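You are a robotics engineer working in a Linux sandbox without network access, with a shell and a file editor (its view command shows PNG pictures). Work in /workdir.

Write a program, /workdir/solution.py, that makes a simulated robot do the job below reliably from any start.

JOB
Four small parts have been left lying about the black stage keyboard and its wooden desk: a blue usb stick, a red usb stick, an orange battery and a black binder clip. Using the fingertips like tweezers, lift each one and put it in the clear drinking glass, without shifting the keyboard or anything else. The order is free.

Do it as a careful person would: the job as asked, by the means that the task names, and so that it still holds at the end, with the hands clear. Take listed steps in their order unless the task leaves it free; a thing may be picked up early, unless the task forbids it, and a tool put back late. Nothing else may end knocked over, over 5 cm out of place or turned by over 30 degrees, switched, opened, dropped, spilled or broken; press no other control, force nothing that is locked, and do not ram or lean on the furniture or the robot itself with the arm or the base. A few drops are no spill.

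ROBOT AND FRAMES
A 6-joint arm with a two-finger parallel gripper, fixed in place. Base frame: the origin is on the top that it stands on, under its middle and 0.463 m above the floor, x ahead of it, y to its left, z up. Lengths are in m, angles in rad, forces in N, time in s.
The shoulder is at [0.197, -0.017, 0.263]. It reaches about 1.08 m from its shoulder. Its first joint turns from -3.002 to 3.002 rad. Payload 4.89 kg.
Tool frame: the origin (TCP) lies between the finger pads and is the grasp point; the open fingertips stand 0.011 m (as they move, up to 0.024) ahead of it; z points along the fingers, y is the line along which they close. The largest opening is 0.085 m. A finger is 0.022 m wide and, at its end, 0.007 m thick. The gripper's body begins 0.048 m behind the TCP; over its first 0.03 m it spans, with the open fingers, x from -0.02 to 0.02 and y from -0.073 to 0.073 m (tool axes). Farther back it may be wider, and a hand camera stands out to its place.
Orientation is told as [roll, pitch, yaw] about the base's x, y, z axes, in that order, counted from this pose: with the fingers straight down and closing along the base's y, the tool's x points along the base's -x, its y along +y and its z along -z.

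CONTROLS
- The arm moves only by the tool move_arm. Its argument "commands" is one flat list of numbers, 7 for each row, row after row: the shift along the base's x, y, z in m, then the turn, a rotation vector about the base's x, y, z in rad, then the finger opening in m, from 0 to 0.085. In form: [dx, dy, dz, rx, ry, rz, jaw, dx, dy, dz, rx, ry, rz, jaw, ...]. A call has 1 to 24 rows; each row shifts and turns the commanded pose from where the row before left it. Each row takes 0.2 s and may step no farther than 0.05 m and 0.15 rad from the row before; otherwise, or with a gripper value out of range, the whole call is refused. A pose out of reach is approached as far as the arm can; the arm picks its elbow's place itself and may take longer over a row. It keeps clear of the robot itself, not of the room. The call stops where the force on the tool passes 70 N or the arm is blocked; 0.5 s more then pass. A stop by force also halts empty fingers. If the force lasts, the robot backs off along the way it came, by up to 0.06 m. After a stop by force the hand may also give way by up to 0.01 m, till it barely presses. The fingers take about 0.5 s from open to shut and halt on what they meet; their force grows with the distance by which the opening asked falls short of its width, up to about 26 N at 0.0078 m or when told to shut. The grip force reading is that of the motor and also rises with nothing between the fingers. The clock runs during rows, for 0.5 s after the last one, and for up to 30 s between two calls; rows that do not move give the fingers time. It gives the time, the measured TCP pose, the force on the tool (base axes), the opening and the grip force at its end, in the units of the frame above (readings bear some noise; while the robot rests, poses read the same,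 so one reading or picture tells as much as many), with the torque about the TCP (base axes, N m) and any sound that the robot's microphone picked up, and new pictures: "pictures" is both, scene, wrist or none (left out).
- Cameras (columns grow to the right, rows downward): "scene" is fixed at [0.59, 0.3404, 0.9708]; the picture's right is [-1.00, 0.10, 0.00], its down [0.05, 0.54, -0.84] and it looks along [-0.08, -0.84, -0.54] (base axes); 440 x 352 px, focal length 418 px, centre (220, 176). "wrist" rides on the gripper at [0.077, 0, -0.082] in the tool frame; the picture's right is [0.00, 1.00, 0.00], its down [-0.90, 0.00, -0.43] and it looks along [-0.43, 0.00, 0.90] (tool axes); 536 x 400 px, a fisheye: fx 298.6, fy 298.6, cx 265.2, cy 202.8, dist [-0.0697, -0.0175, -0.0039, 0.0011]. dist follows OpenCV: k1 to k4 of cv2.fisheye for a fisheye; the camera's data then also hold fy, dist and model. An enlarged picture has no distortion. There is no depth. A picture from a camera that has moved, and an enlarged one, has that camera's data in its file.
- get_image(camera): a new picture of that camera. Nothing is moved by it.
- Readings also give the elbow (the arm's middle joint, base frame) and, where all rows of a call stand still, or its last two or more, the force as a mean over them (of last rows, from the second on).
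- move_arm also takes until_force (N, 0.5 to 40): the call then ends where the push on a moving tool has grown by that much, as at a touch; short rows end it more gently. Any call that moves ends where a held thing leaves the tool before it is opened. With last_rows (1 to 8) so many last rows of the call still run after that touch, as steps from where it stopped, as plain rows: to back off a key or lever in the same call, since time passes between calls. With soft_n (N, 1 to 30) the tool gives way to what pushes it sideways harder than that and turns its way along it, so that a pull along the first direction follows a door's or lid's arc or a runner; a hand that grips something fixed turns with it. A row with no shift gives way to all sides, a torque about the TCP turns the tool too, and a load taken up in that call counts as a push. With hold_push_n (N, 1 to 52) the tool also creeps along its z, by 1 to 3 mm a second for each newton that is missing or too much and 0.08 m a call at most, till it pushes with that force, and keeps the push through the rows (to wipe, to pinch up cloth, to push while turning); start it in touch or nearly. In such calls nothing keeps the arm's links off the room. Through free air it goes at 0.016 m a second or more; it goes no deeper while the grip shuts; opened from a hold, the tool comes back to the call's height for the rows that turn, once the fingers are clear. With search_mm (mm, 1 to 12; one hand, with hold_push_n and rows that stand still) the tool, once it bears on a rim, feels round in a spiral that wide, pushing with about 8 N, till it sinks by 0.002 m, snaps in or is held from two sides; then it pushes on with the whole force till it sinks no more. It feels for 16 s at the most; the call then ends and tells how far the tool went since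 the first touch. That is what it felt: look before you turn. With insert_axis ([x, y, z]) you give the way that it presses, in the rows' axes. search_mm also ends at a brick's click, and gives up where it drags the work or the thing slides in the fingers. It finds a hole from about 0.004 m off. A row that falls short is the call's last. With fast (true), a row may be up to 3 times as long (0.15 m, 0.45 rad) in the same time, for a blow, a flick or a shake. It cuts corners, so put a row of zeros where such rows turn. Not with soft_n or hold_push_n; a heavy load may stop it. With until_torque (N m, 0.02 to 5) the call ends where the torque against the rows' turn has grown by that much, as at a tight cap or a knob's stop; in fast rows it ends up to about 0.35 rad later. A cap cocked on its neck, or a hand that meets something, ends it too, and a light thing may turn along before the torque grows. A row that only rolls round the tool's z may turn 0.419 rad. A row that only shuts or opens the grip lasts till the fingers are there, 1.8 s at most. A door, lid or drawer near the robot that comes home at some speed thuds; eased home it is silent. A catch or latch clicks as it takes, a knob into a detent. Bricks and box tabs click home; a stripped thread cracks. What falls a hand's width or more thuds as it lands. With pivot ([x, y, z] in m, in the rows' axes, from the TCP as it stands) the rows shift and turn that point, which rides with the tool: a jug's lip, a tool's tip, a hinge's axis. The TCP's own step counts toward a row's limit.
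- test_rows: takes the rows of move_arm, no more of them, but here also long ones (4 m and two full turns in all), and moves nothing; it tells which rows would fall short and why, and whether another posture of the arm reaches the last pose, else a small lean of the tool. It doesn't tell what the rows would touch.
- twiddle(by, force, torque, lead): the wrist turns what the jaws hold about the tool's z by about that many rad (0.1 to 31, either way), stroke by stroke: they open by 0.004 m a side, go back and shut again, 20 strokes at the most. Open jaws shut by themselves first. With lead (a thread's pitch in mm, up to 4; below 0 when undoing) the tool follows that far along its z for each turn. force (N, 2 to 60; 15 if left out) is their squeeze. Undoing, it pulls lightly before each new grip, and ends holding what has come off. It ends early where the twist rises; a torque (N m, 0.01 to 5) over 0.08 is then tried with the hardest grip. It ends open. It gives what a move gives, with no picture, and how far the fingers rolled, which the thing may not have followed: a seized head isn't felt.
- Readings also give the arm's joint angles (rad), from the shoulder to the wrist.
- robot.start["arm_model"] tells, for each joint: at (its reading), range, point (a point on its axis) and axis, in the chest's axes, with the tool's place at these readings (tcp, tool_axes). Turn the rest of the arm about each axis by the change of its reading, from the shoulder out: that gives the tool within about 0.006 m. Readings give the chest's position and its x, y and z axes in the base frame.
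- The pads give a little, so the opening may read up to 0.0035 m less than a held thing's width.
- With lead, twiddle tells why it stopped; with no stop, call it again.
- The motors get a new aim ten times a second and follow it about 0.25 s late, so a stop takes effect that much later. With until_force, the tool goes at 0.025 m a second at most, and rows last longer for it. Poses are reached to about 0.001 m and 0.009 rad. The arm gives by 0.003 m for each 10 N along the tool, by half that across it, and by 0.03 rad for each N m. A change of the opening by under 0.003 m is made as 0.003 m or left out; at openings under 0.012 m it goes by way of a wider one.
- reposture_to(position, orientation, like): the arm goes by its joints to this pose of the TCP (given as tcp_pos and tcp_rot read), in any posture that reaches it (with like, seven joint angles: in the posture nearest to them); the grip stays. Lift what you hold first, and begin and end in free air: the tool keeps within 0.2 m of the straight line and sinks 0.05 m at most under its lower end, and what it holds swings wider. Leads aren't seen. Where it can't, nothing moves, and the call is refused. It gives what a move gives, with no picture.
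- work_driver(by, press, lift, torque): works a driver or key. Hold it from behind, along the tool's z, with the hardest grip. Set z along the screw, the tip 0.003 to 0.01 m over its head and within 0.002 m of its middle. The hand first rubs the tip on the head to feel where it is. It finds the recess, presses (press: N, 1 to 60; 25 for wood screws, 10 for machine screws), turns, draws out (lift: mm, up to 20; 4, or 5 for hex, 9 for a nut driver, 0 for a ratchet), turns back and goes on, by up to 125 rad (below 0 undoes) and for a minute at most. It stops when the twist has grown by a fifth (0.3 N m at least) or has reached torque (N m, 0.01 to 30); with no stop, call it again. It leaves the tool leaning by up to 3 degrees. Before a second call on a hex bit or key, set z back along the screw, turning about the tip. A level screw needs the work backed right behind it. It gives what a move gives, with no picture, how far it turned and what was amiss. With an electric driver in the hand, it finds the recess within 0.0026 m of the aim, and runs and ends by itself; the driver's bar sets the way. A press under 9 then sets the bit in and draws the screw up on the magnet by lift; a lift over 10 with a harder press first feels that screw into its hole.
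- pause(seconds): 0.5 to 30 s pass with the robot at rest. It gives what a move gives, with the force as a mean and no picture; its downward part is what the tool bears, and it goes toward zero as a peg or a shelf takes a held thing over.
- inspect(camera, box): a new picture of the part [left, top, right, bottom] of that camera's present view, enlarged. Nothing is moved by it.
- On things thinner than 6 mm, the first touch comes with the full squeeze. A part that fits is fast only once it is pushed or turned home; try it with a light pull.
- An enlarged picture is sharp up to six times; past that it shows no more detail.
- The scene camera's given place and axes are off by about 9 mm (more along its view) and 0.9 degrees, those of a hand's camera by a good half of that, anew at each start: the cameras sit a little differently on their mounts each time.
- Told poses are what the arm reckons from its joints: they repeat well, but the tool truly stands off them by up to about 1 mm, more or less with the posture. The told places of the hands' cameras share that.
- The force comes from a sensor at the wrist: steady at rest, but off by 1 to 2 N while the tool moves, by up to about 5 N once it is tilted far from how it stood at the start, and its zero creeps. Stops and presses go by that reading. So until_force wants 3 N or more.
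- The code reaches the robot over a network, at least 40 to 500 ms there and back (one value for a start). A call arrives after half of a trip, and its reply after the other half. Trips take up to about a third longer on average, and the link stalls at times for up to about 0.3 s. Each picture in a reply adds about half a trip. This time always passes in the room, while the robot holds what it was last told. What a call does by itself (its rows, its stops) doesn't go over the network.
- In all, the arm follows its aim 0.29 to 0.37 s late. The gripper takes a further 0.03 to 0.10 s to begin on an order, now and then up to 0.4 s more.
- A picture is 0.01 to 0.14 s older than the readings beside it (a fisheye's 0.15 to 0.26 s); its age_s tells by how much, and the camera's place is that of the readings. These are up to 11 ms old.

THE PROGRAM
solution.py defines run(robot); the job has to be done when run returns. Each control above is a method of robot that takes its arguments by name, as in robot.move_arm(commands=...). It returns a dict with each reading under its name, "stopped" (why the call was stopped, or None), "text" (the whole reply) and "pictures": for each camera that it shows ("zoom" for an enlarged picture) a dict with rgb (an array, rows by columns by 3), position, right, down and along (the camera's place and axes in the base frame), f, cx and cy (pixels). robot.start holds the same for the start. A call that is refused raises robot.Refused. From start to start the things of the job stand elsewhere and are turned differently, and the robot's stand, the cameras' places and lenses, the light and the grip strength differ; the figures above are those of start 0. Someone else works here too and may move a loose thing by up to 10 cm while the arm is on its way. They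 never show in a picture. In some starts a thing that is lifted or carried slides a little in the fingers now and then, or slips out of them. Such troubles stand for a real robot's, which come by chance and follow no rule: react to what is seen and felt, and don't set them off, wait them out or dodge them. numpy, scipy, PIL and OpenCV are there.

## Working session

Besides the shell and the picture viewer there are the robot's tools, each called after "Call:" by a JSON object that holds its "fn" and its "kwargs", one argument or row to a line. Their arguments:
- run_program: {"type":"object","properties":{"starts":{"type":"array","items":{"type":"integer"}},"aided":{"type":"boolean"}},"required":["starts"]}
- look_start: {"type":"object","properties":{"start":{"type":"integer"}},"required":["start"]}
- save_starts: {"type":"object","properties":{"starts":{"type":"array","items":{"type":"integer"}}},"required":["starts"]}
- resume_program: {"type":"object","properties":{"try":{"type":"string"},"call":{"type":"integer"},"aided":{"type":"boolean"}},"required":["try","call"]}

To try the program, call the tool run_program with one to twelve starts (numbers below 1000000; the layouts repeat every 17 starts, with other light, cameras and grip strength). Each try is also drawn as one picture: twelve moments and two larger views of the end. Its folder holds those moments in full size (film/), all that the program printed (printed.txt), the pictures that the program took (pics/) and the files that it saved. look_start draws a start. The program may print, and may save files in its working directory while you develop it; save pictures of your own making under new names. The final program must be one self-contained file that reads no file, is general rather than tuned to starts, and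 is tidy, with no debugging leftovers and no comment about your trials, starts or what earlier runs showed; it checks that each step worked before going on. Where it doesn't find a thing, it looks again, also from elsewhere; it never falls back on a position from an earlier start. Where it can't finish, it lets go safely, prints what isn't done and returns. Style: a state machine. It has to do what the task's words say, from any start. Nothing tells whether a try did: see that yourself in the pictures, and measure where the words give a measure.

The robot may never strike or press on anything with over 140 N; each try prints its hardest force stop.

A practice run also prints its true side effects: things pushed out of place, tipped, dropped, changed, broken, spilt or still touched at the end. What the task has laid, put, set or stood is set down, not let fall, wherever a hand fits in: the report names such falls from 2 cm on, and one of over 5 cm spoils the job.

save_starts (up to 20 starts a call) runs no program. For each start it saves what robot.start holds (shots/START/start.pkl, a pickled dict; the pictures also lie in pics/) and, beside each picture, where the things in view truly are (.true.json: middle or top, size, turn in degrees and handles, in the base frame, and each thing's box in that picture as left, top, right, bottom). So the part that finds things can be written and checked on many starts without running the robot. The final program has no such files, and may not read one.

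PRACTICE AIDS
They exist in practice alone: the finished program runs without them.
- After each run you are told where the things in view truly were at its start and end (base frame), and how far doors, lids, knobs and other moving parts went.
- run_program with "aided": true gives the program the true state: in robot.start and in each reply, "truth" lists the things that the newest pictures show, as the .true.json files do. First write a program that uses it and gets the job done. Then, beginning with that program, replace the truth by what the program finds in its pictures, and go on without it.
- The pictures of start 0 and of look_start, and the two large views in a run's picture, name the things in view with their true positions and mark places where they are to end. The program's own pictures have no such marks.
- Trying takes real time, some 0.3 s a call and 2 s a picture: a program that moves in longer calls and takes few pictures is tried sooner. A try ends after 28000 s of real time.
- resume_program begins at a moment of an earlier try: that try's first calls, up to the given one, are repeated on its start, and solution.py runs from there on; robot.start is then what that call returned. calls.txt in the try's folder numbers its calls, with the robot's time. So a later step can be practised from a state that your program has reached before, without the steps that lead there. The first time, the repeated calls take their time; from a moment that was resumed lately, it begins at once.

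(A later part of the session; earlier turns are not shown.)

```bash
cd /workdir/dev; cat src/b_view.py; cat src/c_find.py
```

```text
# ---------------------------------------------------------------- pictures

class View:
    """A picture of the hand camera, fisheye or enlarged, with the hand's pose at that moment."""

    def __init__(self, picture, pose, jaw, mount):
        self.rgb = picture["rgb"]
        self.size = np.array(self.rgb.shape[1::-1])
        self.focal = np.array([picture["f"], picture.get("fy", picture["f"])], float)
        self.centre = np.array([picture["cx"], picture["cy"]], float)
        self.dist = picture.get("dist")
        self.pose, self.jaw = pose, jaw
        self.told_origin = np.array(picture["position"], float)
        left, _, right = np.linalg.svd(np.array([picture[k] for k in ("right", "down", "along")], float).T)
        self.told_axes = left @ right
        self.correct(mount)

    def correct(self, mount):
        """Applies the camera's offset on its mount: a shift and a turn in the camera's own axes."""
        self.origin = self.told_origin + self.told_axes @ mount[:3]
        self.axes = self.told_axes @ turn(mount[3:])
        self.clear = np.full(self.rgb.shape[:2], 255, np.uint8)
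        if self.dist is not None:
            rows, columns = np.indices(self.clear.shape)
            self.clear[np.hypot(columns - self.centre[0], rows - self.centre[1]) > 0.92 * self.focal[0]] = 0
        tip, half = tip_reach(self.jaw), self.jaw / 2
        boxes = [(0.011, half, half + 0.008, 0.0, 0.04), (0.012, half, half + 0.016, 0.018, 0.055),
                 (0.016, half - 0.003, half + 0.032, 0.042, 0.065), (0.016, half, 0.073, 0.055, 0.08),
                 (0.02, 0.0, 0.073, 0.075, 0.1)]
        for (x, inner, outer, near, far), side in product(boxes, (-1, 1)):
            self.hide(list(product((-x, 0.0, x), side * np.linspace(inner, outer, 4), tip - np.linspace(near, far, 3))),
                      0.0025 if mount.any() else 0.006)

    def hide(self, points, margin):
        """Marks what these points of the tool frame cover in the picture as being of no use."""
        points = (np.array(points)[:, None] + list(product((-margin, margin), repeat=3))).reshape(-1, 3)
        pixels = np.clip(self.project(placed(self.pose, points)), -5000, 5000)
        cv2.fillConvexPoly(self.clear, cv2.convexHull(pixels.astype(np.int32)), 0)

    def _distortion(self, angle):
        square, k = angle * angle, self.dist
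        return 1 + square * (k[0] + square * (k[1] + square * (k[2] + square * k[3])))

    def project(self, points):
        local = (points - self.origin) @ self.axes
        if self.dist is None:
            return self.centre + self.focal * local[..., :2] / np.maximum(local[..., 2:], 1e-4)
        radius = np.hypot(local[..., 0], local[..., 1]) + 1e-9
        angle = np.minimum(np.arctan2(radius, local[..., 2]), 1.4)
        return self.centre + self.focal * local[..., :2] * (angle * self._distortion(angle) / radius)[..., None]

    def bearings(self, pixels):
        """Unit rays through the pixels, in the camera's axes."""
        flat = (pixels - self.centre) / self.focal
        radius = np.linalg.norm(flat, axis=-1) + 1e-9
        angle = np.arctan(radius)
        if self.dist is not None:
            for _ in range(15):
                angle = np.minimum(radius / self._distortion(angle), 1.4)
        return np.concatenate([flat * (np.sin(angle) / radius)[..., None], np.cos(angle)[..., None]], -1)

    def rays(self, pixels):
        return self.bearings(pixels) @ self.axes.T

    def sample(self, image, points):
        """The values of an image of this view at a grid of points, and whether those are in sight."""
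        pixels = np.clip(self.project(points), -9, 9999).astype(np.float32)
        values = cv2.remap(image, pixels, None, cv2.INTER_LINEAR, borderMode=cv2.BORDER_REPLICATE)
        return values, cv2.remap(self.clear, pixels, None, cv2.INTER_NEAREST) > 0


def feature_tracks(views):
    """Features seen in three views or more, as a bearing, a view number and a track number per sighting."""
    sift = cv2.SIFT_create(2500, contrastThreshold=0.012, edgeThreshold=12, enable_precise_upscale=True)
    bearings, descriptors = [], []
    for view in views:
        grey = (255 * (cv2.cvtColor(view.rgb, cv2.COLOR_RGB2GRAY) / 255) ** 0.7).astype(np.uint8)
        keys, described = sift.detectAndCompute(grey, cv2.erode(view.clear, np.ones((21, 21))))
        small = np.array([key.size < 14 for key in keys])
        bearings.append(view.bearings(np.array([key.pt for key in keys])[small]))
        descriptors.append(np.sqrt(described / described.sum(1, keepdims=True))[small])
    first = np.cumsum([0] + [len(b) for b in bearings])
    links = []
    for i, j in zip(*np.tril_indices(len(views), -1)):
        rays_i, rays_j = bearings[i] @ views[i].axes.T, bearings[j] @ views[j].axes.T
        epipolar = unit(np.cross(rays_i, views[i].origin - views[j].origin))
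        distance = 2 - 2 * descriptors[i] @ descriptors[j].T
        distance[(np.abs(epipolar @ rays_j.T) > 0.06) | (rays_i @ rays_j.T < 0.7)] = 2
        match = distance.argmin(1)
        best, second = np.partition(distance, 1, axis=1)[:, :2].T
        good = (best < 0.55 * second) & (best < 0.25) & (distance.argmin(0)[match] == np.arange(len(match)))
        links += zip(first[i] + np.flatnonzero(good), first[j] + match[good])
    graph = coo_matrix((np.ones(len(links)), np.array(links).T), (first[-1], first[-1]))
    track = connected_components(graph, directed=False)[1]
    number = np.repeat(np.arange(len(views)), np.diff(first))
    sightings = np.bincount(track)
    distinct = np.bincount(np.unique(track * len(views) + number) // len(views))
    keep = ((sightings >= 3) & (sightings == distinct))[track]
    return np.vstack(bearings)[keep], number[keep], np.unique(track[keep], return_inverse=True)[1]


def calibrate(views):
    """The camera's offset on its mount, by bundle adjustment over views with different hand turns."""
    bearings, number, track = feature_tracks(views)
    origins = np.array([view.told_origin for view in views])
    axes = np.array([view.told_axes for view in views])

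    def misses(values):
        each = values[6:].reshape(-1, 6) if len(values) > 6 else np.zeros((len(views), 6))
        start = (origins + axes @ values[:3] + each[:, :3])[number]
        rays = np.einsum("nij,nj->ni", (turn(each[:, 3:]) @ axes @ turn(values[3:6]))[number], bearings)
        across = np.eye(3) - rays[:, :, None] * rays[:, None, :]
        matrix, vector = np.zeros((track.max() + 1, 3, 3)), np.zeros((track.max() + 1, 3, 1))
        np.add.at(matrix, track, across)
        np.add.at(vector, track, across @ start[..., None])
        points = np.linalg.solve(matrix + 1e-9 * np.eye(3), vector)[..., 0]
        return (unit(points[track] - start) - rays) * views[0].focal[0]

    def adjusted(values, spread, **options):
        return least_squares(lambda v: np.r_[misses(v).ravel(), 0.35 * v / spread], values,
                             x_scale=spread, **options).x

    mount, spread = np.zeros(6), np.repeat([0.005, 0.01], 3)
    for scale, limit in ((3, 4), (1, 1.5), (0.5, 1)):
        mount = adjusted(mount, spread, loss="cauchy", f_scale=scale)
        worst = np.zeros(track.max() + 1)
        np.maximum.at(worst, track, np.linalg.norm(misses(mount), axis=1))
        keep = worst[track] < max(limit, np.median(worst))
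        bearings, number, track = bearings[keep], number[keep], np.unique(track[keep], return_inverse=True)[1]
    spread = np.r_[spread, np.tile(np.repeat([0.0003, 0.0005], 3), len(views))]
    return adjusted(np.r_[mount, np.zeros(6 * len(views))], spread, loss="soft_l1", f_scale=0.5, max_nfev=8)[:6]


def depth_map(view, others):
    """A point for every second pixel, by sweeping horizontal planes, and whether it can be trusted."""
    def grey(v):
        return cv2.GaussianBlur(np.sqrt(v.rgb.astype(np.float32).mean(2)), (0, 0), 1.0)

    def mean(image):
        return cv2.blur(image, (7, 7))

    rows, columns = np.indices(view.clear.shape)[:, ::2, ::2]
    rays = view.rays(np.stack([columns, rows], -1))
    slope = rays / np.minimum(rays[..., 2:], -0.2)
    drops = 1 / np.linspace(1 / (view.origin[2] + 0.5), 1 / 0.17, 110)
    own = grey(view)[::2, ::2].copy()
    own_mean = mean(own)
    own_variance = mean(own * own) - own_mean ** 2 + 0.003
    images, scores = [grey(other) for other in others], []
    for drop in drops:
        points = view.origin - slope[::2, ::2] * drop
        best, second = np.zeros_like(own), np.zeros_like(own)
        for other, image in zip(others, images):
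            pixels = cv2.warpAffine(other.project(points).astype(np.float32), 2 * np.eye(2, 3), own.shape[::-1],
                                    borderMode=cv2.BORDER_REPLICATE)
            seen = cv2.remap(image, pixels, None, cv2.INTER_LINEAR)
            seen_mean = mean(seen)
            variance = mean(seen * seen) - seen_mean ** 2 + 0.003
            match = (mean(own * seen) - own_mean * seen_mean) / np.sqrt(own_variance * variance)
            match *= cv2.remap(other.clear, pixels, None, cv2.INTER_NEAREST) > 0
            best, second = np.maximum(best, match), np.maximum(second, np.minimum(best, match))
        scores.append((best + second) / 2)
    scores = np.array(scores)
    peak = np.clip(scores.argmax(0), 1, len(drops) - 2)
    below, top, above = (np.take_along_axis(scores, peak[None] + k, 0)[0] for k in (-1, 0, 1))
    fraction = np.clip((above - below) / (2 * np.maximum(2 * top - above - below, 1e-4)), -0.5, 0.5)
    drop = np.interp(peak + fraction, np.arange(len(drops)), drops)
    return view.origin - slope * drop[..., None], (top > 0.7) & (view.clear[::2, ::2] > 0) & (rays[..., 2] < -0.4)


def point_cloud(views):
    """The points on which the depth maps of at least three views agree."""
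    maps = []
    for view in views:
        others = sorted((other for other in views if other is not view),
                        key=lambda other: np.linalg.norm(other.origin - view.origin)
                        + 0.1 * np.linalg.norm(other.axes[:, 2] - view.axes[:, 2]))
        maps.append(depth_map(view, others[:4]))
    cloud = []
    for view, (points, trusted) in zip(views, maps):
        points = points[trusted]
        tolerance = 0.004 + 0.02 * (view.origin[2] - points[:, 2]) ** 2
        agreeing, against = np.zeros(len(points)), np.zeros(len(points))
        for other, (other_points, other_trusted) in zip(views, maps):
            if other is not view:
                cells = np.rint(other.project(points) / 2).astype(int)
                inside = ((cells >= 0) & (cells < other_trusted.shape[::-1])).all(1)
                column, row = (cells * inside[:, None]).T
                seen, rise = inside & other_trusted[row, column], points[:, 2] - other_points[row, column, 2]
                agreeing += seen & (np.abs(rise) < tolerance)
                against += seen & (rise > 0.03)
        cloud.append(points[(agreeing >= 2) & (agreeing > against)])
    return np.vstack(cloud)


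# ---------------------------------------------------------------- the things and how they are found

def blueness(red, green, blue):
    return np.minimum(blue - red, 1.6 * (blue - green)) / (blue + 40)


def redness(red, green, blue):
    return (red - green - 1.5 * np.maximum(green - blue, 0)) / (red + 40)


def orangeness(red, green, blue):
    return np.minimum(red - blue, np.minimum(2.2 * (red - green), 3.5 * (green - blue))) / (0.4 * red + 180)


def mirrored(*polylines):
    return [[(x, side * y, z) for x, y, z in line] for line in polylines for side in (1, -1)]


@dataclass(eq=False)
class Part:
    """A part in its own frame: the origin is the middle of the body, and x points to the narrow tail."""
    name: str
    body: tuple             # length, width and height of the piece that is pinched
    tail: tuple             # length and width of the plug, cap or handles
    pinch: float            # where along x the fingers close
    outline: list           # edges that show from above and tell the two ends apart
    colour: object = None   # evidence of the body's colour; without one the outline alone is matched
    round: bool = False

    @property
    def least_score(self):
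        """Rough sightings that score less than this aren't worth a closer look."""
        return 0.08 if self.colour else 0.33

    def hull(self):
        """Points whose convex hull is the body."""
        half = np.array(self.body) / 2
        if self.round:
            return np.array([(end * half[0], half[1] * np.cos(a), half[2] * np.sin(a))
                             for end in (-1, 1) for a in np.arange(24) * np.pi / 12])
        bevel = 0.0012
        bulges = unit(np.array([d for d in product((0, 1), repeat=3) if any(d)], float))
        return np.vstack([np.array(sign) * (half - bevel + bevel * bulges) for sign in product((-1, 1), repeat=3)])

    def corners(self):
        """Points that bound the whole part."""
        length, width, height = np.array(self.body) / 2
        return np.array([(x, y * side, z * top) for side, top in product((-1, 1), repeat=2) for x, y, z in
                         ((-length, width, height), (0.0, width, height), (length, width, height),
                          (length + self.tail[0], self.tail[1] / 2, height / 2))])


PLUG = mirrored([(0.022, 0.006, 0.0022), (0.033, 0.006, 0.0022), (0.033, 0.0, 0.0022)])
CAP = mirrored([(0.020, 0.007, 0.0), (0.029, 0.007, 0.0)], [(0.0292, 0.004, 0.006), (0.0292, 0.0, 0.006)])
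CLIP = mirrored([(-0.0107, 0.0, 0.0085), (-0.0107, 0.016, 0.0085), (0.0052, 0.016, 0.0085), (0.0052, 0.0, 0.0085)],
                [(0.0097, 0.0127, 0.0), (0.0127, 0.0075, 0.0), (0.0162, 0.0054, 0.0), (0.0357, 0.0063, 0.0),
                 (0.0392, 0.0042, 0.0), (0.0402, 0.0, 0.0)])
RIM = [GLASS_RADIUS * level(np.radians(np.arange(-180.0, 181.0, 5.0)))]
NEAR_RIM = [GLASS_RADIUS * level(np.radians(np.arange(-70.0, 71.0, 5.0)))]

PARTS = [Part("binder clip", (0.024, 0.032, 0.017), (0.028, 0.013), 0.005, CLIP),
         Part("battery", (0.038, 0.014, 0.014), (0.012, 0.014), 0.005, CAP, orangeness, round=True),
         Part("blue USB stick", (0.042, 0.018, 0.008), (0.012, 0.012), 0.002, PLUG, blueness),
         Part("red USB stick", (0.042, 0.018, 0.008), (0.012, 0.012), 0.002, PLUG, redness)]


@dataclass
class Sighting:
    centre: np.ndarray
    axes: np.ndarray
    score: float

    def place(self, points):
        return self.centre + points @ self.axes.T


def best_of(sightings):
    return max(sightings, key=lambda each: each.score)


def patch(centre, half, cell):
    """A square horizontal grid of points, indexed by x and y."""
    steps = np.arange(-round(half / cell), round(half / cell) + 1) * cell
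    return centre + np.stack(np.meshgrid(steps, steps, [0.0], indexing="ij"), -1)[:, :, 0]


def cell_of(grid):
    return grid[1, 0, 0] - grid[0, 0, 0]


def seen_from_above(view, image, grid):
    """An image of a view laid out on a grid, with a weight that is zero where the view is of no use."""
    rays = grid - view.origin
    distance = np.linalg.norm(rays, axis=-1)
    pixels_per_cell = cell_of(grid) * view.focal[0] / distance.min()
    values, in_sight = view.sample(cv2.GaussianBlur(image, (0, 0), max(0.4 * pixels_per_cell, 0.4)), grid)
    steepness = -rays[..., 2] / distance
    return values, (in_sight * (steepness > 0.35) * (steepness / distance) ** 2).astype(np.float32)


def colour_image(part, view, least=0.0):
    channels = np.moveaxis(cv2.GaussianBlur(view.rgb.astype(np.float32), (0, 0), 0.7), -1, 0)
    return np.maximum(part.colour(*channels), least)


def edge_field(views, grid, blur):
    """The edges that the views show on a grid, as complex numbers with twice the angle of their normals."""
    total, weights = 0, 1e-6
    for view in views:
        values, weight = seen_from_above(view, np.log(view.rgb.astype(np.float32) + 12), grid)
        if weight.any():
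            weight *= cv2.erode(weight, np.ones((3, 3))) > 0
            slope = cv2.Sobel(values, -1, 0, 1) + 1j * cv2.Sobel(values, -1, 1, 0)
            direction = ndimage.gaussian_filter((slope * slope).sum(-1), blur / cell_of(grid))
            energy = ndimage.gaussian_filter((np.abs(slope) ** 2).sum(-1), blur / cell_of(grid))
            grain = 3 * np.median(energy[weight >= weight.max() / 4]) + 1e-4
            total, weights = total + weight * direction / (energy + grain), weights + weight
    return total / weights + np.zeros(grid.shape[:2], np.complex64)


def outline_scores(outline, views, grid, yaws, blur):
    """How well the outline's edges show, for each yaw and with its origin at each point of the grid."""
    cell = cell_of(grid)
    samples = [along(line, cell / 2) for line in outline]
    points, tangents = (np.vstack(column) for column in zip(*samples))
    half = int(np.linalg.norm(points[:, :2], axis=1).max() / cell) + 2
    scores = np.zeros((len(yaws),) + grid.shape[:2], np.float32)
    for height in np.unique(points[:, 2]):
        field, layer = edge_field(views, grid + height * UP, blur), points[:, 2] == height
        for score, yaw in zip(scores, yaws):
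            kernel = np.zeros((2 * half + 1, 2 * half + 1), complex)
            cells = np.rint((points[layer] @ turn(yaw * UP).T)[:, :2] / cell).astype(int) + half
            np.add.at(kernel, tuple(cells.T), -np.exp(2j * (heading(tangents[layer]) + yaw)) / len(points))
            for piece in (np.real, np.imag):
                score += cv2.filter2D(np.float32(piece(field)), -1, piece(kernel), borderType=cv2.BORDER_CONSTANT)
    return scores


def colour_scores(part, views, grid, yaws):
    """By how much a bar of the body's size has more of its colour than any of the bar's four flanks."""
    layers = [seen_from_above(view, colour_image(part, view), grid) for view in views]
    colour = sum(values * weight for values, weight in layers) / (sum(weight for _, weight in layers) + 1e-6)
    length, width = np.array(part.body[:2]) / 2
    offsets, scores = patch(np.zeros(3), length + 0.011, cell_of(grid)), []
    for yaw in yaws:
        x, y, _ = np.moveaxis(offsets @ turn(yaw * UP), -1, 0)
        regions = [(np.abs(x) < length) & (np.abs(y) < width)]
        for side in (-1, 1):
            regions += [(np.abs(x) < length) & (np.abs(side * y - width - 0.005) < 0.004),
                        (np.abs(y) < width) & (np.abs(side * x - length - 0.005) < 0.004)]
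        inside, *flanks = (cv2.filter2D(colour, -1, region / region.sum()) for region in regions)
        scores.append(inside - np.max(flanks, 0))
    return np.array(scores)


def peaks(scores, grid, yaws, allowed, count=1, apart=0.015):
    """The best separate maxima of a score volume at the allowed points of its grid, best first."""
    best = scores.max(0) * allowed
    tops = np.argwhere(best == ndimage.maximum_filter(best, round(2 * apart / cell_of(grid))))
    tops = tops[np.argsort(-best[tuple(tops.T)])[:count]]
    return [Sighting(grid[i, j], turn(yaws[scores[:, i, j].argmax()] * UP), best[i, j]) for i, j in tops]


def spot(part, views, grid, count=1, allowed=True):
    """Rough sightings of a part whose middle may be at any allowed point of the grid."""
    if part.colour:
        yaws = np.radians(np.arange(0, 180, 12))
        return peaks(colour_scores(part, views, grid, yaws), grid, yaws, allowed, count)
    cell = cell_of(grid)
    yaws = np.arange(0, 2 * np.pi, cell / 0.012)
    return peaks(outline_scores(part.outline, views, grid, yaws, cell), grid, yaws, allowed, count)


def fit_outline(outline, views, rough, yaw_steps):
    """A sighting made exact by matching its outline on a fine grid."""
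    grid = patch(rough.centre, 0.05, 0.0004)
    yaws = heading(rough.axes[:, 0]) + np.radians(yaw_steps)
    near = np.linalg.norm(grid - rough.centre, axis=-1) < 0.005
    return peaks(outline_scores(outline, views, grid, yaws, 0.0006), grid, yaws, near)[0]


def colour_rim(part, view, image, sighting, span):
    """Points on the body's silhouette, each with its normal and the pixel within span where the colour ends."""
    hull = part.hull()
    ring = hull[cv2.convexHull(view.project(sighting.place(hull)).astype(np.float32), returnPoints=False)[:, 0]]
    points, tangents = along(np.r_[ring, ring[:1]], 0.0015)
    hidden = (np.abs(points[:, 0]) > part.body[0] / 2 - 0.003) & (points @ sighting.axes[2] < 0.001)
    points, tangents = points[~hidden], tangents[~hidden]
    pixels = view.project(sighting.place(points))
    normals = unit(view.project(sighting.place(points + 0.001 * tangents)) - pixels)[:, ::-1] * [1, -1]
    scale = view.focal[0] / np.linalg.norm(sighting.centre - view.origin)
    steps = np.arange(-span, span, 0.0001)
    probes = (pixels[:, None] + scale * steps[:, None] * normals[:, None]).astype(np.float32)
    fall = -ndimage.gaussian_filter1d(cv2.remap(image, probes, None, cv2.INTER_LINEAR), 3, order=1, mode="nearest")
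    fall *= 1 + 0.4 * steps / span
    in_sight = cv2.remap(view.clear, probes, None, cv2.INTER_NEAREST).all(1)
    found = in_sight & (fall.max(1) > 0.004)
    ends = probes[np.arange(len(probes)), fall.argmax(1)]
    return points[found], normals[found] / scale, ends[found], max(in_sight.sum(), len(found) / 2)


def fit_colour(part, views, rough, resting=False):
    """A sighting made exact by fitting the body to the rim of its colour, scored by the share that fits.

    A resting part keeps the rough height and slope. Otherwise any print on a flat top face fixes the height:
    it has to coincide in the first and the last view.
    """
    def sighting(values, score=0.0):
        return Sighting(values[:3], Rotation.from_euler("xyz", values[3:]).as_matrix(), score)

    def gaps(values):
        return np.concatenate([((view.project(sighting(values).place(points)) - ends) * normals).sum(1)
                               for view, (points, normals, ends, _) in zip(views, rims)]) / 0.0003

    def mismatch(values):
        first, last = (ndimage.map_coordinates(prints[k], views[k].project(sighting(values).place(face)).T[::-1],
                                               order=1) for k in (0, -1))
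        return (first - last) / 0.04

    images, prints = [colour_image(part, view, -0.25) for view in views], []
    for view, image in zip(views, images):
        millimetre = 0.001 * view.focal[0] / np.linalg.norm(rough.centre - view.origin)
        prints.append(cv2.GaussianBlur(image, (0, 0), 0.4 * millimetre) - cv2.GaussianBlur(image, (0, 0), millimetre))
    face = patch(UP * part.body[2] / 2, part.body[0] / 2, 0.0006).reshape(-1, 3)
    printed = rough.axes[2, 2] > 0.99 and not part.round and not resting
    face = face[(np.abs(face[:, :2]) < np.array(part.body[:2]) / 2 - 0.004).all(1) & printed]
    start = values = np.r_[rough.centre, Rotation.from_matrix(rough.axes).as_euler("xyz")]
    for span, weight in ((0.005, 0), (0.004, 0), (0.003, 1), (0.002, 2), (0.0015, 2)):
        spread = np.array([0.02, 0.02, 0.01, 0.03 if weight == 2 and not part.round else 0.001, 0.1, 1.0])
        spread[2:5] *= 0.002 if resting else 1
        rims = [colour_rim(part, view, image, sighting(values), span) for view, image in zip(views, images)]
        values = least_squares(lambda v: np.r_[gaps(v), weight * mismatch(v), (v - start) / spread], values,
                               loss="cauchy", f_scale=span / 0.001, x_scale=0.1 * spread, max_nfev=30).x
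    return sighting(values, np.sum(np.abs(gaps(values)) < 2.5) / sum(rim[3] for rim in rims))


def outline_support(outline, views, sighting):
    """How well an edge shows at each millimetre of the outline that is in sight, from -1 to 1."""
    points, tangents = (np.vstack(column) for column in zip(*(along(line, 0.001) for line in outline)))
    points, tangents = sighting.place(points), tangents @ sighting.axes.T
    grid = patch(np.r_[sighting.centre[:2], points[:, 2].mean()], 0.045, 0.0004)
    edges = edge_field(views, grid, 0.0008)[tuple(np.rint((points - grid[0, 0])[:, :2].T / cell_of(grid)).astype(int))]
    return -np.real(edges * np.exp(-2j * heading(tangents)))[edges != 0]


def fit_on_desk(part, views, spots, desk):
    """The fit of a part that lies on the desk, flat or on edge, or None. The glass may distort one of the views."""
    attitudes = [(0.0, part.body[2])] + [(np.pi / 2, part.body[1])] * (not part.round)
    for numbers in ([0, 1], [1], [0]):
        origin, rough = views[numbers[-1]].origin, spots[numbers[-1]]
        ray = (rough.centre - origin) / (rough.centre - origin)[2]
        starts = [Sighting(origin + ray * (desk + height / 2 - origin[2]), rough.axes @ turn([roll, 0.0, 0.0]), 0.0)
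                  for roll, height in attitudes]
        best = best_of(fit_colour(part, [views[k] for k in numbers], start, resting=True) for start in starts)
        if best.score > 0.7:
            return best
    return None


def measure(part, views, rough, desk):
    """The exact sighting of a part in two close views from different places, or None if they don't show it."""
    if not part.colour:
        grid = patch(np.r_[rough.centre[:2], desk + part.body[2] / 2], 0.07, 0.0008)
        exact = fit_outline(part.outline, views, spot(part, views, grid)[0], np.arange(-4, 4.1, 0.5))
        return exact if exact.score > 0.45 else None
    spots = [spot(part, [view], patch(rough.centre, 0.06, 0.0008))[0] for view in views]
    if best_of(spots).score < part.least_score:
        return None
    across = [np.eye(3) - np.outer(ray, ray) for ray in (unit(s.centre - v.origin) for s, v in zip(spots, views))]
    crossing = np.linalg.solve(sum(across), sum(a @ view.origin for a, view in zip(across, views)))
    exact = fit_on_desk(part, views, spots, desk) if min(crossing[2], rough.centre[2]) < desk + 0.03 else None
    exact = exact or fit_colour(part, views, Sighting(crossing, spots[0].axes, 0.0))
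    if exact.score < 0.7 and not part.round:
        rolled = [Sighting(crossing, spots[0].axes @ turn([roll, 0.0, 0.0]), 0.0) for roll in (-0.6, 0.6, np.pi / 2)]
        exact = best_of([exact] + [fit_colour(part, views, each) for each in rolled])
    if exact.score < 0.5 or exact.centre[2] < desk:
        return None
    return max((exact, Sighting(exact.centre, exact.axes * [-1, -1, 1], exact.score)),
               key=lambda each: outline_support(part.outline, views, each).sum())


def still_there(part, view, sighting):
    """Whether a close view shows the part where it was measured."""
    if part.colour:
        again, share = fit_colour(part, [view], sighting, resting=True), 0.7
    else:
        again, share = fit_outline(part.outline, [view], sighting, [0.0]), 0.5
    return again.score > share * sighting.score and np.linalg.norm(again.centre - sighting.centre) < 0.004


def find_rim(views, grid, allowed, known):
    """The middle of the glass's rim, or None. Away from its known place, most of the rim has to be in sight."""
    best, weak_side = None, 0.17
    for rough in peaks(outline_scores(RIM, views, grid, [0.0], 0.0015), grid, [0.0], allowed, 5, 0.005):
        exact = fit_outline(RIM, views, rough, [0.0])
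        support = outline_support(RIM, views, exact)
        unmoved = known is not None and np.linalg.norm(exact.centre - known) < 0.01
        in_sight = len(support) / len(along(RIM[0], 0.001)[0])
        if in_sight > (0.4 if unmoved else 0.6) and np.percentile(support, 22) > weak_side:
            best, weak_side = exact.centre, np.percentile(support, 22)
    return best


def rim_surrounds_hand(view, rim):
    """Whether the near side of the rim shows where it should: between the camera and the fingers."""
    view.clear[:] = 255
    arc = fit_outline(NEAR_RIM, [view], Sighting(rim, turn(heading(view.origin - rim) * UP), 0.0), [0.0])
    return arc.score > 0.3 and np.percentile(outline_support(NEAR_RIM, [view], arc), 22) > 0.11
```

```bash
cd /workdir/dev; cat t33.py; cat build.py; cat ed.py; cat o2.py; cat inject.py; cat story.py; cat t23.py
```

```text
from o2 import *
import re
def getroom(run):
    D=load(run); room=Room(D['cloud']); room.desk=D['desk']
    tr=open(glob.glob(f'/workdir/runs/{run}*')[0]+'/trace.txt').read()
    room.glass=np.median([[float(x) for x in p.split()] for p in re.findall(r'find_rim \[[\d, ]+\] \[([^\]]+)\]',tr)],0)
    return room
if __name__=='__main__':
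  for run,k,p,yaw,roll in (('019_start46',3,(0.6104,-0.4501,0.306),-81,0),('018_start26',2,(0.601,-0.4115,0.311),110,90),('018_start32',3,(0.586,-0.396,0.306),42,0),('018_start24',2,(0.512,-0.484,0.306),163,0),('019_start41',2,(0.545,-0.625,0.306),40,0)):
    room=getroom(run); s=Sighting(np.array(p),turn(np.radians(yaw)*UP)@turn([np.radians(roll),0,0]),1); t0=time.time()
    try:
        g=plan_grasp(room,ring_pose(-0.8,0.6,0.5),PARTS[k],s); sp=hand_spheres(g.hold.opening)
        print(run,g.pinch,'w',g.hold.width,round(g.hold.opening,3),round(g.hold.cost,1),g.hold.pull,'finger gap',(room.clutter_distance(placed(g.pinch,sp))-sp[:,3]).min().round(4),obscured(room,g.hover,s.centre),obscured(room,g.aside,s.centre),round(time.time()-t0,1))
    except Setback as e: print(run,e)
import glob, sys, os
here=os.path.dirname(os.path.abspath(__file__))
src=''.join(open(f).read() for f in sorted(glob.glob(here+'/src/*.py'))).rstrip()+'\n'
open(here+'/sol.py','w').write(src)
if len(sys.argv)>1:
    extra=''.join('\n'+open(here+'/'+f+'.py').read() for f in sys.argv[2:]) if sys.argv[1]=='dev' else ''
    open(here+'/../solution.py','w').write(src+(open(here+'/hook.py').read()+extra if sys.argv[1]=='dev' else ''))
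def sub(f,a,b,c=1):
    import glob
    p=glob.glob('/workdir/dev/src/'+f+'*')[0]; s=open(p).read(); assert s.count(a)>=1,(f,a); open(p,'w').write(s.replace(a,b,c))
import subprocess, sys, os, glob, pickle, time
subprocess.run([sys.executable,'/workdir/dev/build.py'])
import numpy as np, cv2, sol
from sol import *
from mont import mont
np.set_printoptions(suppress=True,linewidth=200,precision=4)
def load(n):
    d=glob.glob(f'/workdir/runs/{n}*')[0]
    return pickle.load(open(d+'/log2.pkl','rb'))
def mk(e,m=None): return View(e['pic'],e['pose'],e['w'],e['mount'] if m is None else m)
def draw(v,pts,col=(0,255,0),img=None):
    img=v.rgb.copy() if img is None else img
    for p in v.project(np.array(pts)): cv2.circle(img,tuple(int(x) for x in np.clip(p,-9999,9999)),1,col,-1)
    return img
def dim(v,img=None):
    img=v.rgb.copy() if img is None else img
    c,_=cv2.findContours(v.clear,cv2.RETR_LIST,cv2.CHAIN_APPROX_NONE); cv2.drawContours(img,c,-1,(255,0,255),1); return img

# ---- dev: drop parts at random during the carry
_rng=[None]; _dropped={}
_ga=_Rob.__getattr__
def _ga2(s,n):
    f=_ga(s,n)
    if n!='move_arm': return f
    def g(**k):
        j=_J[0]
        if _rng[0] is None: _rng[0]=np.random.default_rng(int(abs(s.start['pictures']['scene']['position'][0])*1e6)+_SEED)
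        rows=np.reshape(k['commands'],(-1,7))
        if _S[0].startswith('carry') and j.arm.held is not None and len(rows)>6 and _dropped.get(j.part,0)<_DROPS[j.part.name[:3]]:
            _dropped[j.part]=_dropped.get(j.part,0)+1
            at=_rng[0].integers(1,len(rows)-2); rows=rows[:at+2].copy(); rows[at:,6]=j.arm.width+0.01
            f(commands=rows.ravel().tolist()); rep=f(commands=[0.0]*28); _say('   INJECT drop at',rep['tcp_pos'])
            return dict(rep,stopped='injected')
        return f(**k)
    return g
_Rob.__getattr__=_ga2
_SEED=2; _DROPS=dict(bin=2,bat=2,blu=2,red=2)
# compact story of each run: states, setbacks, grasp kinds
import sys,glob,re,os
for d in sorted(sum((glob.glob(f'/workdir/runs/{a}*') for a in sys.argv[1:]),[])):
    if not os.path.exists(d+'/trace.txt'): continue
    out=[]; last=''; n=0; g=''
    for l in open(d+'/trace.txt'):
        c=re.match(r'\[[\d.]+ c(\d+)',l); c=c[1] if c else ''
        if '== search' in l: n+=1
        elif '== aim' in l or '== tick_off' in l or '== review' in l:
            if n: out.append(f's{n}'); n=0
            p=l.split('== ')[1].split()[1][:3]
            if p!=last: out.append('\n   '+p.upper()+':'); last=p
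            if '== tick_off' in l: out.append('OK')
        elif 'plan_grasp' in l: g=l
        elif '== drag' in l: out.append('DRAG')
        elif '== approach' in l:
            v=[float(x) for x in g.split('[')[2].split(']')[0].split()]; w,o,k=re.search(r'w ([\d.]+) open ([\d.]+) cost (-?[\d.]+)',g).groups()
            out.append(f"P({v[0]:.2f},{v[1]:.2f},{v[2]:.2f} l{(v[3]**2+v[4]**2)**.5:.1f}"+(f" w{w[3:]}/{o[3:]}" if float(k)>0 or w=='0.008' else '')+')')
        elif 'INJECT' in l: out.append('drop')
        elif 'EXC' in l:
            m=l.split('(',1)[1]
            if 'slipped' in m:
                if out and out[-1]!='drop': out.append(f'<SLIP c{c}>')
            else: out.append('<'+re.sub(r'the |binder clip|battery|blue USB stick|red USB stick|["\'),]|array.*','',m).strip()[:28]+f' c{c}>')
        elif '== set_down' in l: out.append('setdown')
        elif 'Traceback' in l: out.append('CRASH')
        elif 'heard' in l and 'thud' not in l: out.append('<'+l.split('heard:')[1].strip()+f' c{c}>')
    print(os.path.basename(d),' '.join(out))
from o2 import *
ims=[]
for a in sys.argv[1:]:
    if '_' in a: L=load(a)['log']; continue
    n=int(a); v=mk(L[n]); im=cv2.resize(v.rgb,(400,300)); cv2.putText(im,f"{n} {L[n]['tag']}",(5,15),0,.5,(0,255,0),1); ims.append(im)
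while len(ims)%3: ims.append(ims[0]*0)
cv2.imwrite('/workdir/pics/a.png',np.vstack([np.hstack(ims[i:i+3]) for i in range(0,len(ims),3)])[...,::-1])
```

```bash
cd /workdir/dev; python story.py 027_start101 027_start106; ls ../runs/027_start101*; grep -n "0.529\|0\.53" ../runs/027_start101*/trace.txt | head -20
```

```text
027_start101 
   BIN: P(0.35,-0.51,0.33 l0.0) drop s1 s1 <isnt where it was thought to c75> s2 <isnt where it was thought to c89> s2 <no room for hand at c97> 
   BAT: P(0.44,-0.65,0.33 l0.0) drop s1 s1 P(0.44,-0.51,0.33 l0.1) <something is in way of hand c132> P(0.44,-0.51,0.33 l0.1) <something is in way of hand c145> P(0.43,-0.51,0.33 l0.6) <something is in way of hand c157> 
   BLU: P(0.67,-0.27,0.44 l0.1) drop s1 s1 P(0.66,-0.32,0.44 l0.3 w54/68) setdown P(0.49,-0.60,0.33 l0.1) drop s1 s1 P(0.52,-0.64,0.33 l0.0 w18/53) <click, click c245> OK 
   RED: P(0.79,-0.20,0.42 l0.0) drop s1 s1 P(0.71,-0.28,0.44 l0.3) <something is in way of finge c294> P(0.72,-0.28,0.44 l0.4) <something is in way of finge c310> P(0.72,-0.27,0.44 l0.7) drop s1 
   BIN: <isnt where it was thought to c341> s1 <isnt where it was thought to c353> s3 s1 <isnt where it was thought to c373> <isnt where it was thought to c381> 
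   BAT: P(0.43,-0.51,0.33 l0.6) drop s1 s1 P(0.42,-0.50,0.33 l0.1) OK s1 
   RED: s1 P(0.73,-0.26,0.43 l0.2 w18/32) <click c457> <click c458> <something is in way of hand c458> <click, click c460> P(0.72,-0.26,0.43 l0.1 w08/22) <something is in way of finge c474> P(0.72,-0.26,0.44 l0.2 w08/22) <fingers didnt close on  as t c492> P(0.72,-0.26,0.44 l0.4 w08/22) OK s1 
   BIN: <isnt where it was thought to c536> s1 <isnt where it was thought to c547> s1 <isnt where it was thought to c558> s2 <isnt where it was thought to c572> <isnt where it was thought to c581> s4 OK
027_start106 
   BIN: P(0.36,-0.48,0.33 l0.0) <has been moved c55> s1 s1 P(0.29,-0.54,0.33 l0.0) drop s1 s1 P(0.31,-0.53,0.33 l0.0) drop s1 s1 P(0.43,-0.50,0.33 l0.0) OK 
   BAT: P(0.44,-0.65,0.33 l0.0) drop s1 s1 P(0.46,-0.60,0.33 l0.0) drop s1 s1 P(0.47,-0.54,0.33 l0.0) OK 
   BLU: P(0.67,-0.27,0.44 l0.1) drop s1 s1 P(0.60,-0.38,0.33 l1.0 w18/41) <fingers didnt close on  as t c256> P(0.61,-0.39,0.33 l0.8 w18/32) <fingers didnt close on  as t c276> P(0.62,-0.39,0.33 l0.9) <fingers didnt close on  as t c302> 
   RED: P(0.79,-0.20,0.42 l0.0) drop s1 s1 P(0.61,-0.32,0.45 l0.1) drop s1 OK 
   BLU: P(0.62,-0.39,0.33 l0.9 w18/33) <fingers didnt close on  as t c372> P(0.63,-0.39,0.33 l0.9 w18/32) <something is in way of finge c396> P(0.62,-0.40,0.33 l1.0 w00/00) DRAG P(0.51,-0.45,0.33 l0.3) drop s1 s1 P(0.48,-0.42,0.33 l0.3) OK
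calls.txt
film
film.png
log2.pkl
pics
printed.txt
solution.py
trace.txt
9:[56.6 c38 r213]    spot [15, 17, 19] ([ 0.3487 -0.5204  0.3101] [ 0.   0.  85.9] 0.73) ([ 0.3457 -0.4964  0.3101] [  0.    0.  162.3] 0.40) ([ 0.5357 -0.6814  0.3101] [  0.    0.  -59.2] 0.29) 26.9s
15:[88.6 c39 r252]    plan_route  [ 0.5365 -0.3603  0.607  -0.2164 -0.0058  0.1174] [ 0.4739 -0.4791  0.5113 -0.0663 -0.0446  0.0316] 0.7s
74:[157.8 c80 r338]    plan_route  [ 0.4792 -0.5298  0.4886  0.0789 -0.1291 -2.2945] [ 0.4703 -0.5739  0.49    0.0825 -0.0829 -2.3305] 0.2s
91:[175.3 c94 r368]    spot [47] ([ 0.5343 -0.7127  0.3099] [ 0.   0.  47.7] 0.32) ([ 0.5083 -0.6927  0.3099] [ 0.   0.  19.1] 0.30) ([ 0.5383 -0.6837  0.3099] [  0.   0. -64.] 0.30) 1.6s
171:[257.9 c146 r465]    plan_view  [ 0.5351 -0.4233  0.6044  0.      0.      0.1132] 0.0s
173:[260.1 c148 r468] == choose battery [ 0.5345 -0.422   0.6047  0.0034 -0.0037  0.108 ] w 0.0276
174:[260.1 c148 r468] == aim battery [ 0.5345 -0.422   0.6047  0.0034 -0.0037  0.108 ] w 0.0276
189:[275.4 c158 r484]    plan_view  [ 0.5358 -0.4225  0.6044  0.      0.      0.1148] 0.0s
191:[278.2 c160 r487] == choose battery [ 0.5351 -0.4222  0.6042 -0.0047 -0.0026  0.12  ] w 0.0276
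192:[278.2 c160 r487] == aim blue USB stick [ 0.5351 -0.4222  0.6042 -0.0047 -0.0026  0.12  ] w 0.0276
281:[381.8 c225 r612]    truth [('usb stick', [0.529, -0.643, 0.306], 91.0, 90), ('drinking ', [0.491, -0.428, 0.345], -28.0, 0), ('usb stick', [0.79, -0.194, 0.401], 131.0, 90)]
294:[394.3 c237 r634]    spot [109] ([ 0.5297 -0.6429  0.3046] [0. 0. 0.] 0.44) 0.6s
296:[394.3 c237 r634]    measure [109, 111] ([ 0.5293 -0.6433  0.3054] [  -0.    -0.  -179.1] 0.95) 1.4s
298:[397.7 c238 r637]    truth [('usb stick', [0.529, -0.643, 0.306], 91.0, 90), ('drinking ', [0.491, -0.428, 0.345], -28.0, 0), ('usb stick', [0.79, -0.194, 0.401], 131.0, 90)]
341:[452.8 c270 r711]    plan_route  [ 0.7052 -0.2471  0.4746 -0.1968 -0.0058 -2.5276] [ 0.5374 -0.38    0.4693 -0.2108 -0.2548 -2.7694] 0.8s
376:[489.0 c295 r754]    plan_route  [ 0.7006 -0.2701  0.5362 -0.2036  0.1427  0.9918] [ 0.556  -0.3631  0.59   -0.1331  0.0802  0.8432] 0.2s
408:[525.8 c320 r797]    plan_route  [ 0.74   -0.2432  0.491  -0.5301  0.3928  0.9896] [ 0.7399 -0.2421  0.4912 -0.5406  0.3907  0.9915] 0.2s
463:[592.3 c361 r888]    spot [167] ([ 0.4443 -0.5117  0.3099] [  0.    0.  100.3] 0.41) ([ 0.5433 -0.6937  0.3099] [ 0.  0. 43.] 0.30) ([ 0.7083 -0.5307  0.3099] [  0.    0.  133.7] 0.29) 1.9s
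602:[739.5 c459 r1098]    plan_route  [ 0.7086 -0.2706  0.5337  0.1688  0.0169 -2.3266] [ 0.5322 -0.4071  0.5719  0.0511 -0.0045 -2.3661] 0.2s
626:[761.1 c475 r1135]    plan_route  [ 0.7033 -0.2657  0.5296  0.0457  0.0703  0.8136] [ 0.5867 -0.3317  0.594   0.0628  0.0563  0.7814] 0.2s
```

```bash
cd /workdir/dev; cat hook.py
```

```text
# ---- dev hook
import pickle as _pk, time as _tm, traceback as _tb, functools as _ft
_LOG=[]; _F=open('trace.txt','w'); _J=[None]; _T0=_tm.time()
np.set_printoptions(suppress=True,precision=4,linewidth=220)
def _say(*a):
    j=_J[0]; print(f"[{j.arm.reading['time']:.1f} c{_N[0]} r{_tm.time()-_T0:.0f}]",*a,file=_F,flush=True)
_N=[0]; _CMD=[]; _S=['']
class _Rob:
    def __init__(s,r): s.r=r; s.start=r.start; s.Refused=r.Refused; s.cmd=np.array(r.start['tcp_pos'])
    def __getattr__(s,n):
        def f(**k):
            rep=getattr(s.r,n)(**k); _N[0]+=1
            for x in rep['text'].split('\n'):
                if any(w in x for w in ('heard','out of reach','stopped','left the')): _say('   !!',x[:150])
            if n=='move_arm':
                rows=np.reshape(k['commands'],(-1,7)); 
                if rep['stopped']: s.cmd=np.array(rep['tcp_pos'])
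                else:
                    s.cmd=s.cmd+rows[:,:3].sum(0); _CMD.append(np.r_[np.array(rep['tcp_pos'])-s.cmd,np.abs(rows[-1,:6]).sum()==0])
            if rep.get('truth'): _J[0].truth=rep['truth']
            return rep
        return f
_vi=View.__init__
def _init(s,pic,pose,jaw,mount):
    _vi(s,pic,pose,jaw,mount); s.n=len(_LOG); _LOG.append(dict(tag=_S[0],pic=pic,pose=pose,w=jaw,mount=mount.copy(),call=_N[0],truth=getattr(_J[0],'truth',None)))
View.__init__=_init
def _state(name):
    f=getattr(Job,name)
    @_ft.wraps(f)
    def g(s):
        if name in ('approach','review') and getattr(s,'truth',None): _say('   truth',[(t['name'][:9],t['centre'],t.get('yaw'),t.get('tilt')) for t in s.truth if any(w in t['name'] for w in (s.part.name.split()[-1].lower(),'glass'))])
        _S[0]=name+' '+(s.part.name if s.part else ''); _say('==',_S[0],s.arm.pose,'w',s.arm.width)
        try: return f(s)
        except Exception as e: _say('   EXC',repr(e)); raise
    setattr(Job,name,g)
for _n in 'survey gauge choose search aim approach drag pinch carry insert confirm review tick_off recover set_down finish give_up'.split(): _state(_n)
def _fmt(r):
    if isinstance(r,Sighting): return f"({r.centre} {np.degrees(Rotation.from_matrix(r.axes).as_euler('xyz')).round(1)} {r.score:.2f})"
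    if isinstance(r,(list,tuple)): return ' '.join(_fmt(x) for x in r)
    if isinstance(r,Grasp): return f"pinch {r.pinch} aside {r.aside[:3]-r.hover[:3]} w {r.hold.width:.3f} open {r.hold.opening:.3f} cost {r.hold.cost:.1f} pull {r.hold.pull}"
    return str(r)
def _trace(name):
    f=globals()[name]
    def g(*a,**k):
        t=_tm.time(); r=f(*a,**k); vs=[v.n for x in a if isinstance(x,list) for v in x if isinstance(v,View)]
        if name!='plan_route' or _tm.time()-t>0.15: _say('  ',name,vs[-3:] or '',_fmt(r[:2] if name=='plan_route' else r),f'{_tm.time()-t:.1f}s')
        return r
    globals()[name]=g
for _n in 'still_there rim_surrounds_hand calibrate spot measure find_rim plan_grasp plan_insertion plan_view plan_route'.split(): _trace(_n)
_feel=Arm.feel
def _feel2(s,goal,step=0.005):
    r=_feel(s,goal,step); _say('   feel',r,'err mm',(1000*(s.pose-goal)).round(1),'z',round(s.pose[2],4),'F',s.reading['ft_force']); return r
Arm.feel=_feel2
_grip=Arm.grip
def _grip2(s,jaw):
    _grip(s,jaw); _say('   grip',round(jaw,4),'->',s.width,'F',s.reading['finger_force'],s.reading['ft_force'])
Arm.grip=_grip2
def run(robot):
    j=_J[0]=Job(_Rob(robot))
    try: j.run()
    except Exception: _tb.print_exc(); _tb.print_exc(file=_F)
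    _say('end',j.arm.mount*1000,j.room.desk if j.room else None)
    _pk.dump(dict(log=_LOG,cmd=_CMD,cloud=j.room.cloud.astype(np.float32) if j.room else None,desk=j.room.desk if j.room else None),open('log2.pkl','wb'))
```

```bash
cd /workdir/dev; sed -n 278,322p ../runs/027_start101*/trace.txt | cut -c1-230; python t23.py 027_start101 106 107 108 109 110 111 112 113 114
```

```text
[381.8 c225 r612]    find_rim [103] [ 0.4904 -0.429   0.3864] 0.5s
[381.8 c225 r612] == choose blue USB stick [ 0.4617 -0.4615  0.6042 -0.0003 -0.0064 -2.288 ] w 0.0
[381.8 c225 r612] == search blue USB stick [ 0.4617 -0.4615  0.6042 -0.0003 -0.0064 -2.288 ] w 0.0
[381.8 c225 r612]    truth [('usb stick', [0.529, -0.643, 0.306], 91.0, 90), ('drinking ', [0.491, -0.428, 0.345], -28.0, 0), ('usb stick', [0.79, -0.194, 0.401], 131.0, 90)]
[381.8 c225 r612] == review blue USB stick [ 0.4617 -0.4615  0.6042 -0.0003 -0.0064 -2.288 ] w 0.0
[381.8 c225 r612]    plan_view  [ 0.4374 -0.4859  0.435   0.1768 -0.1768 -2.2937] 0.0s
[384.5 c227 r616]    find_rim [104] [ 0.4912 -0.4279  0.3864] 0.3s
[384.5 c228 r617]    spot [105] ([ 0.4584 -0.4146  0.3274] [ 0.  0. 24.] 0.03) 0.2s
[384.5 c228 r617] == search blue USB stick [ 0.4375 -0.4864  0.4352  0.1771 -0.1681 -2.2941] w 0.0
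[384.5 c228 r617]    plan_view  [ 0.4163 -0.58    0.4896  0.      0.     -2.4602] 0.0s
[386.8 c230 r620]    find_rim [106] None 0.5s
[386.8 c231 r622]    spot [107] ([ 0.5273 -0.6437  0.3046] [ 0.  0. 12.] 0.30) ([ 0.4513 -0.3797  0.3046] [  0.   0. 120.] 0.07) ([ 0.5253 -0.4437  0.3046] [ 0.  0. 60.] 0.06) 0.2s
[386.8 c231 r622] == aim blue USB stick [ 0.4164 -0.58    0.4899 -0.0003 -0.0028 -2.455 ] w 0.0
[386.8 c231 r624]    plan_grasp  pinch [ 0.5169 -0.6459  0.3265  0.     -0.     -3.5822] aside [-0.0633  0.0299  0.    ] w 0.018 open 0.053 cost 1.7 pull None 1.8s
[392.2 c233 r628]    find_rim [108] None 0.3s
[394.3 c236 r632]    find_rim [110] None 0.3s
[394.3 c237 r634]    spot [109] ([ 0.5297 -0.6429  0.3046] [0. 0. 0.] 0.44) 0.6s
[394.3 c237 r634]    spot [111] ([ 0.5281 -0.6421  0.3046] [ 0.  0. 12.] 0.34) 0.5s
[394.3 c237 r634]    measure [109, 111] ([ 0.5293 -0.6433  0.3054] [  -0.    -0.  -179.1] 0.95) 1.4s
[394.3 c237 r635]    plan_grasp  pinch [ 0.5189 -0.6435  0.3265  0.     -0.     -3.7754] aside [-0.0564  0.0415  0.    ] w 0.018 open 0.053 cost 1.6 pull None 0.9s
[397.7 c238 r637]    truth [('usb stick', [0.529, -0.643, 0.306], 91.0, 90), ('drinking ', [0.491, -0.428, 0.345], -28.0, 0), ('usb stick', [0.79, -0.194, 0.401], 131.0, 90)]
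[397.7 c238 r637] == approach blue USB stick [ 0.5185 -0.644   0.4293 -0.0016  0.0012 -3.7682] w 0.0533
[401.7 c239 r639]    feel True err mm [-0.8 -0.1  0.6 -1.6  1.2 -0.8] z 0.3551 F [-0.8, -0.3, 0.9]
[401.7 c241 r641]    still_there  True 0.1s
[404.4 c242 r643]    feel True err mm [ 0.3  0.1 -0.2 -1.6  1.2 -0.8] z 0.3303 F [-0.6, 0.4, 0.0]
[404.4 c242 r643] == pinch blue USB stick [ 0.5192 -0.6434  0.3303 -0.0016  0.0012 -3.7762] w 0.0533
[406.3 c243 r644]    feel True err mm [-0.4 -0.2  0.3 11.  -1.9 -1.8] z 0.3268 F [-0.5, -0.6, 0.2]
[408.1 c244 r645]    grip 0.0 -> 0.018 F 32.9 [-0.7, -0.7, 0.3]
[408.1 c245 r654]    !! heard: click, click
[410.8 c245 r654] == carry blue USB stick [ 0.5195 -0.6436  0.4298 -0.0028 -0.0004 -3.7712] w 0.018
[410.8 c245 r655]    plan_insertion  [ 0.4963 -0.4288  0.4335 -0.1039 -0.06   -1.5277] [ 0.4981 -0.4321  0.3716 -0.1039 -0.06   -1.5277] 0.7s
[410.8 c245 r656]    plan_route  [ 0.4314 -0.4843  0.4294 -0.1834 -0.132  -3.4639] [ 0.4383 -0.469   0.4327 -0.1642 -0.0293 -1.6003] 1.0s
[419.2 c248 r670]    find_rim [114] [ 0.4912 -0.4263  0.3864] 0.8s
[420.9 c249 r672] == insert blue USB stick [ 0.4957 -0.4271  0.4341 -0.1071 -0.0649 -1.5237] w 0.018
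[426.2 c250 r677]    feel True err mm [-0.5 -1.2 -0.6 -7.1  5.  -5.4] z 0.371 F [-0.8, 0.1, 0.2]
[426.2 c251 r679]    rim_surrounds_hand  True 0.1s
[428.0 c252 r681]    grip 0.022 -> 0.022 F 0.0 [-0.6, -0.4, 0.4]
[430.0 c253 r682] == confirm blue USB stick [ 0.4962 -0.427   0.4335 -0.1072 -0.0629 -1.5238] w 0.022
[430.0 c253 r682]    plan_view  [ 0.4384 -0.4833  0.435   0.1768 -0.1768 -2.2898] 0.0s
[430.0 c253 r682]    plan_route  [ 0.4632 -0.4463  0.4435 -0.1789 -0.0627 -1.5445] [ 0.4493 -0.4633  0.4394  0.051  -0.1228 -2.0582] 0.3s
[433.4 c255 r685]    find_rim [116] [ 0.4912 -0.4298  0.3864] 0.3s
[433.4 c256 r687]    spot [117] ([ 0.5016 -0.4367  0.3274] [ 0.  0. 96.] 0.36) 0.2s
[433.4 c256 r687] == tick_off blue USB stick [ 0.4385 -0.4831  0.4346  0.1747 -0.1785 -2.2924] w 0.022
[433.4 c256 r687] == choose blue USB stick [ 0.4385 -0.4831  0.4346  0.1747 -0.1785 -2.2924] w 0.022
[433.4 c256 r687] == aim red USB stick [ 0.4385 -0.4831  0.4346  0.1747 -0.1785 -2.2924] w 0.022
```

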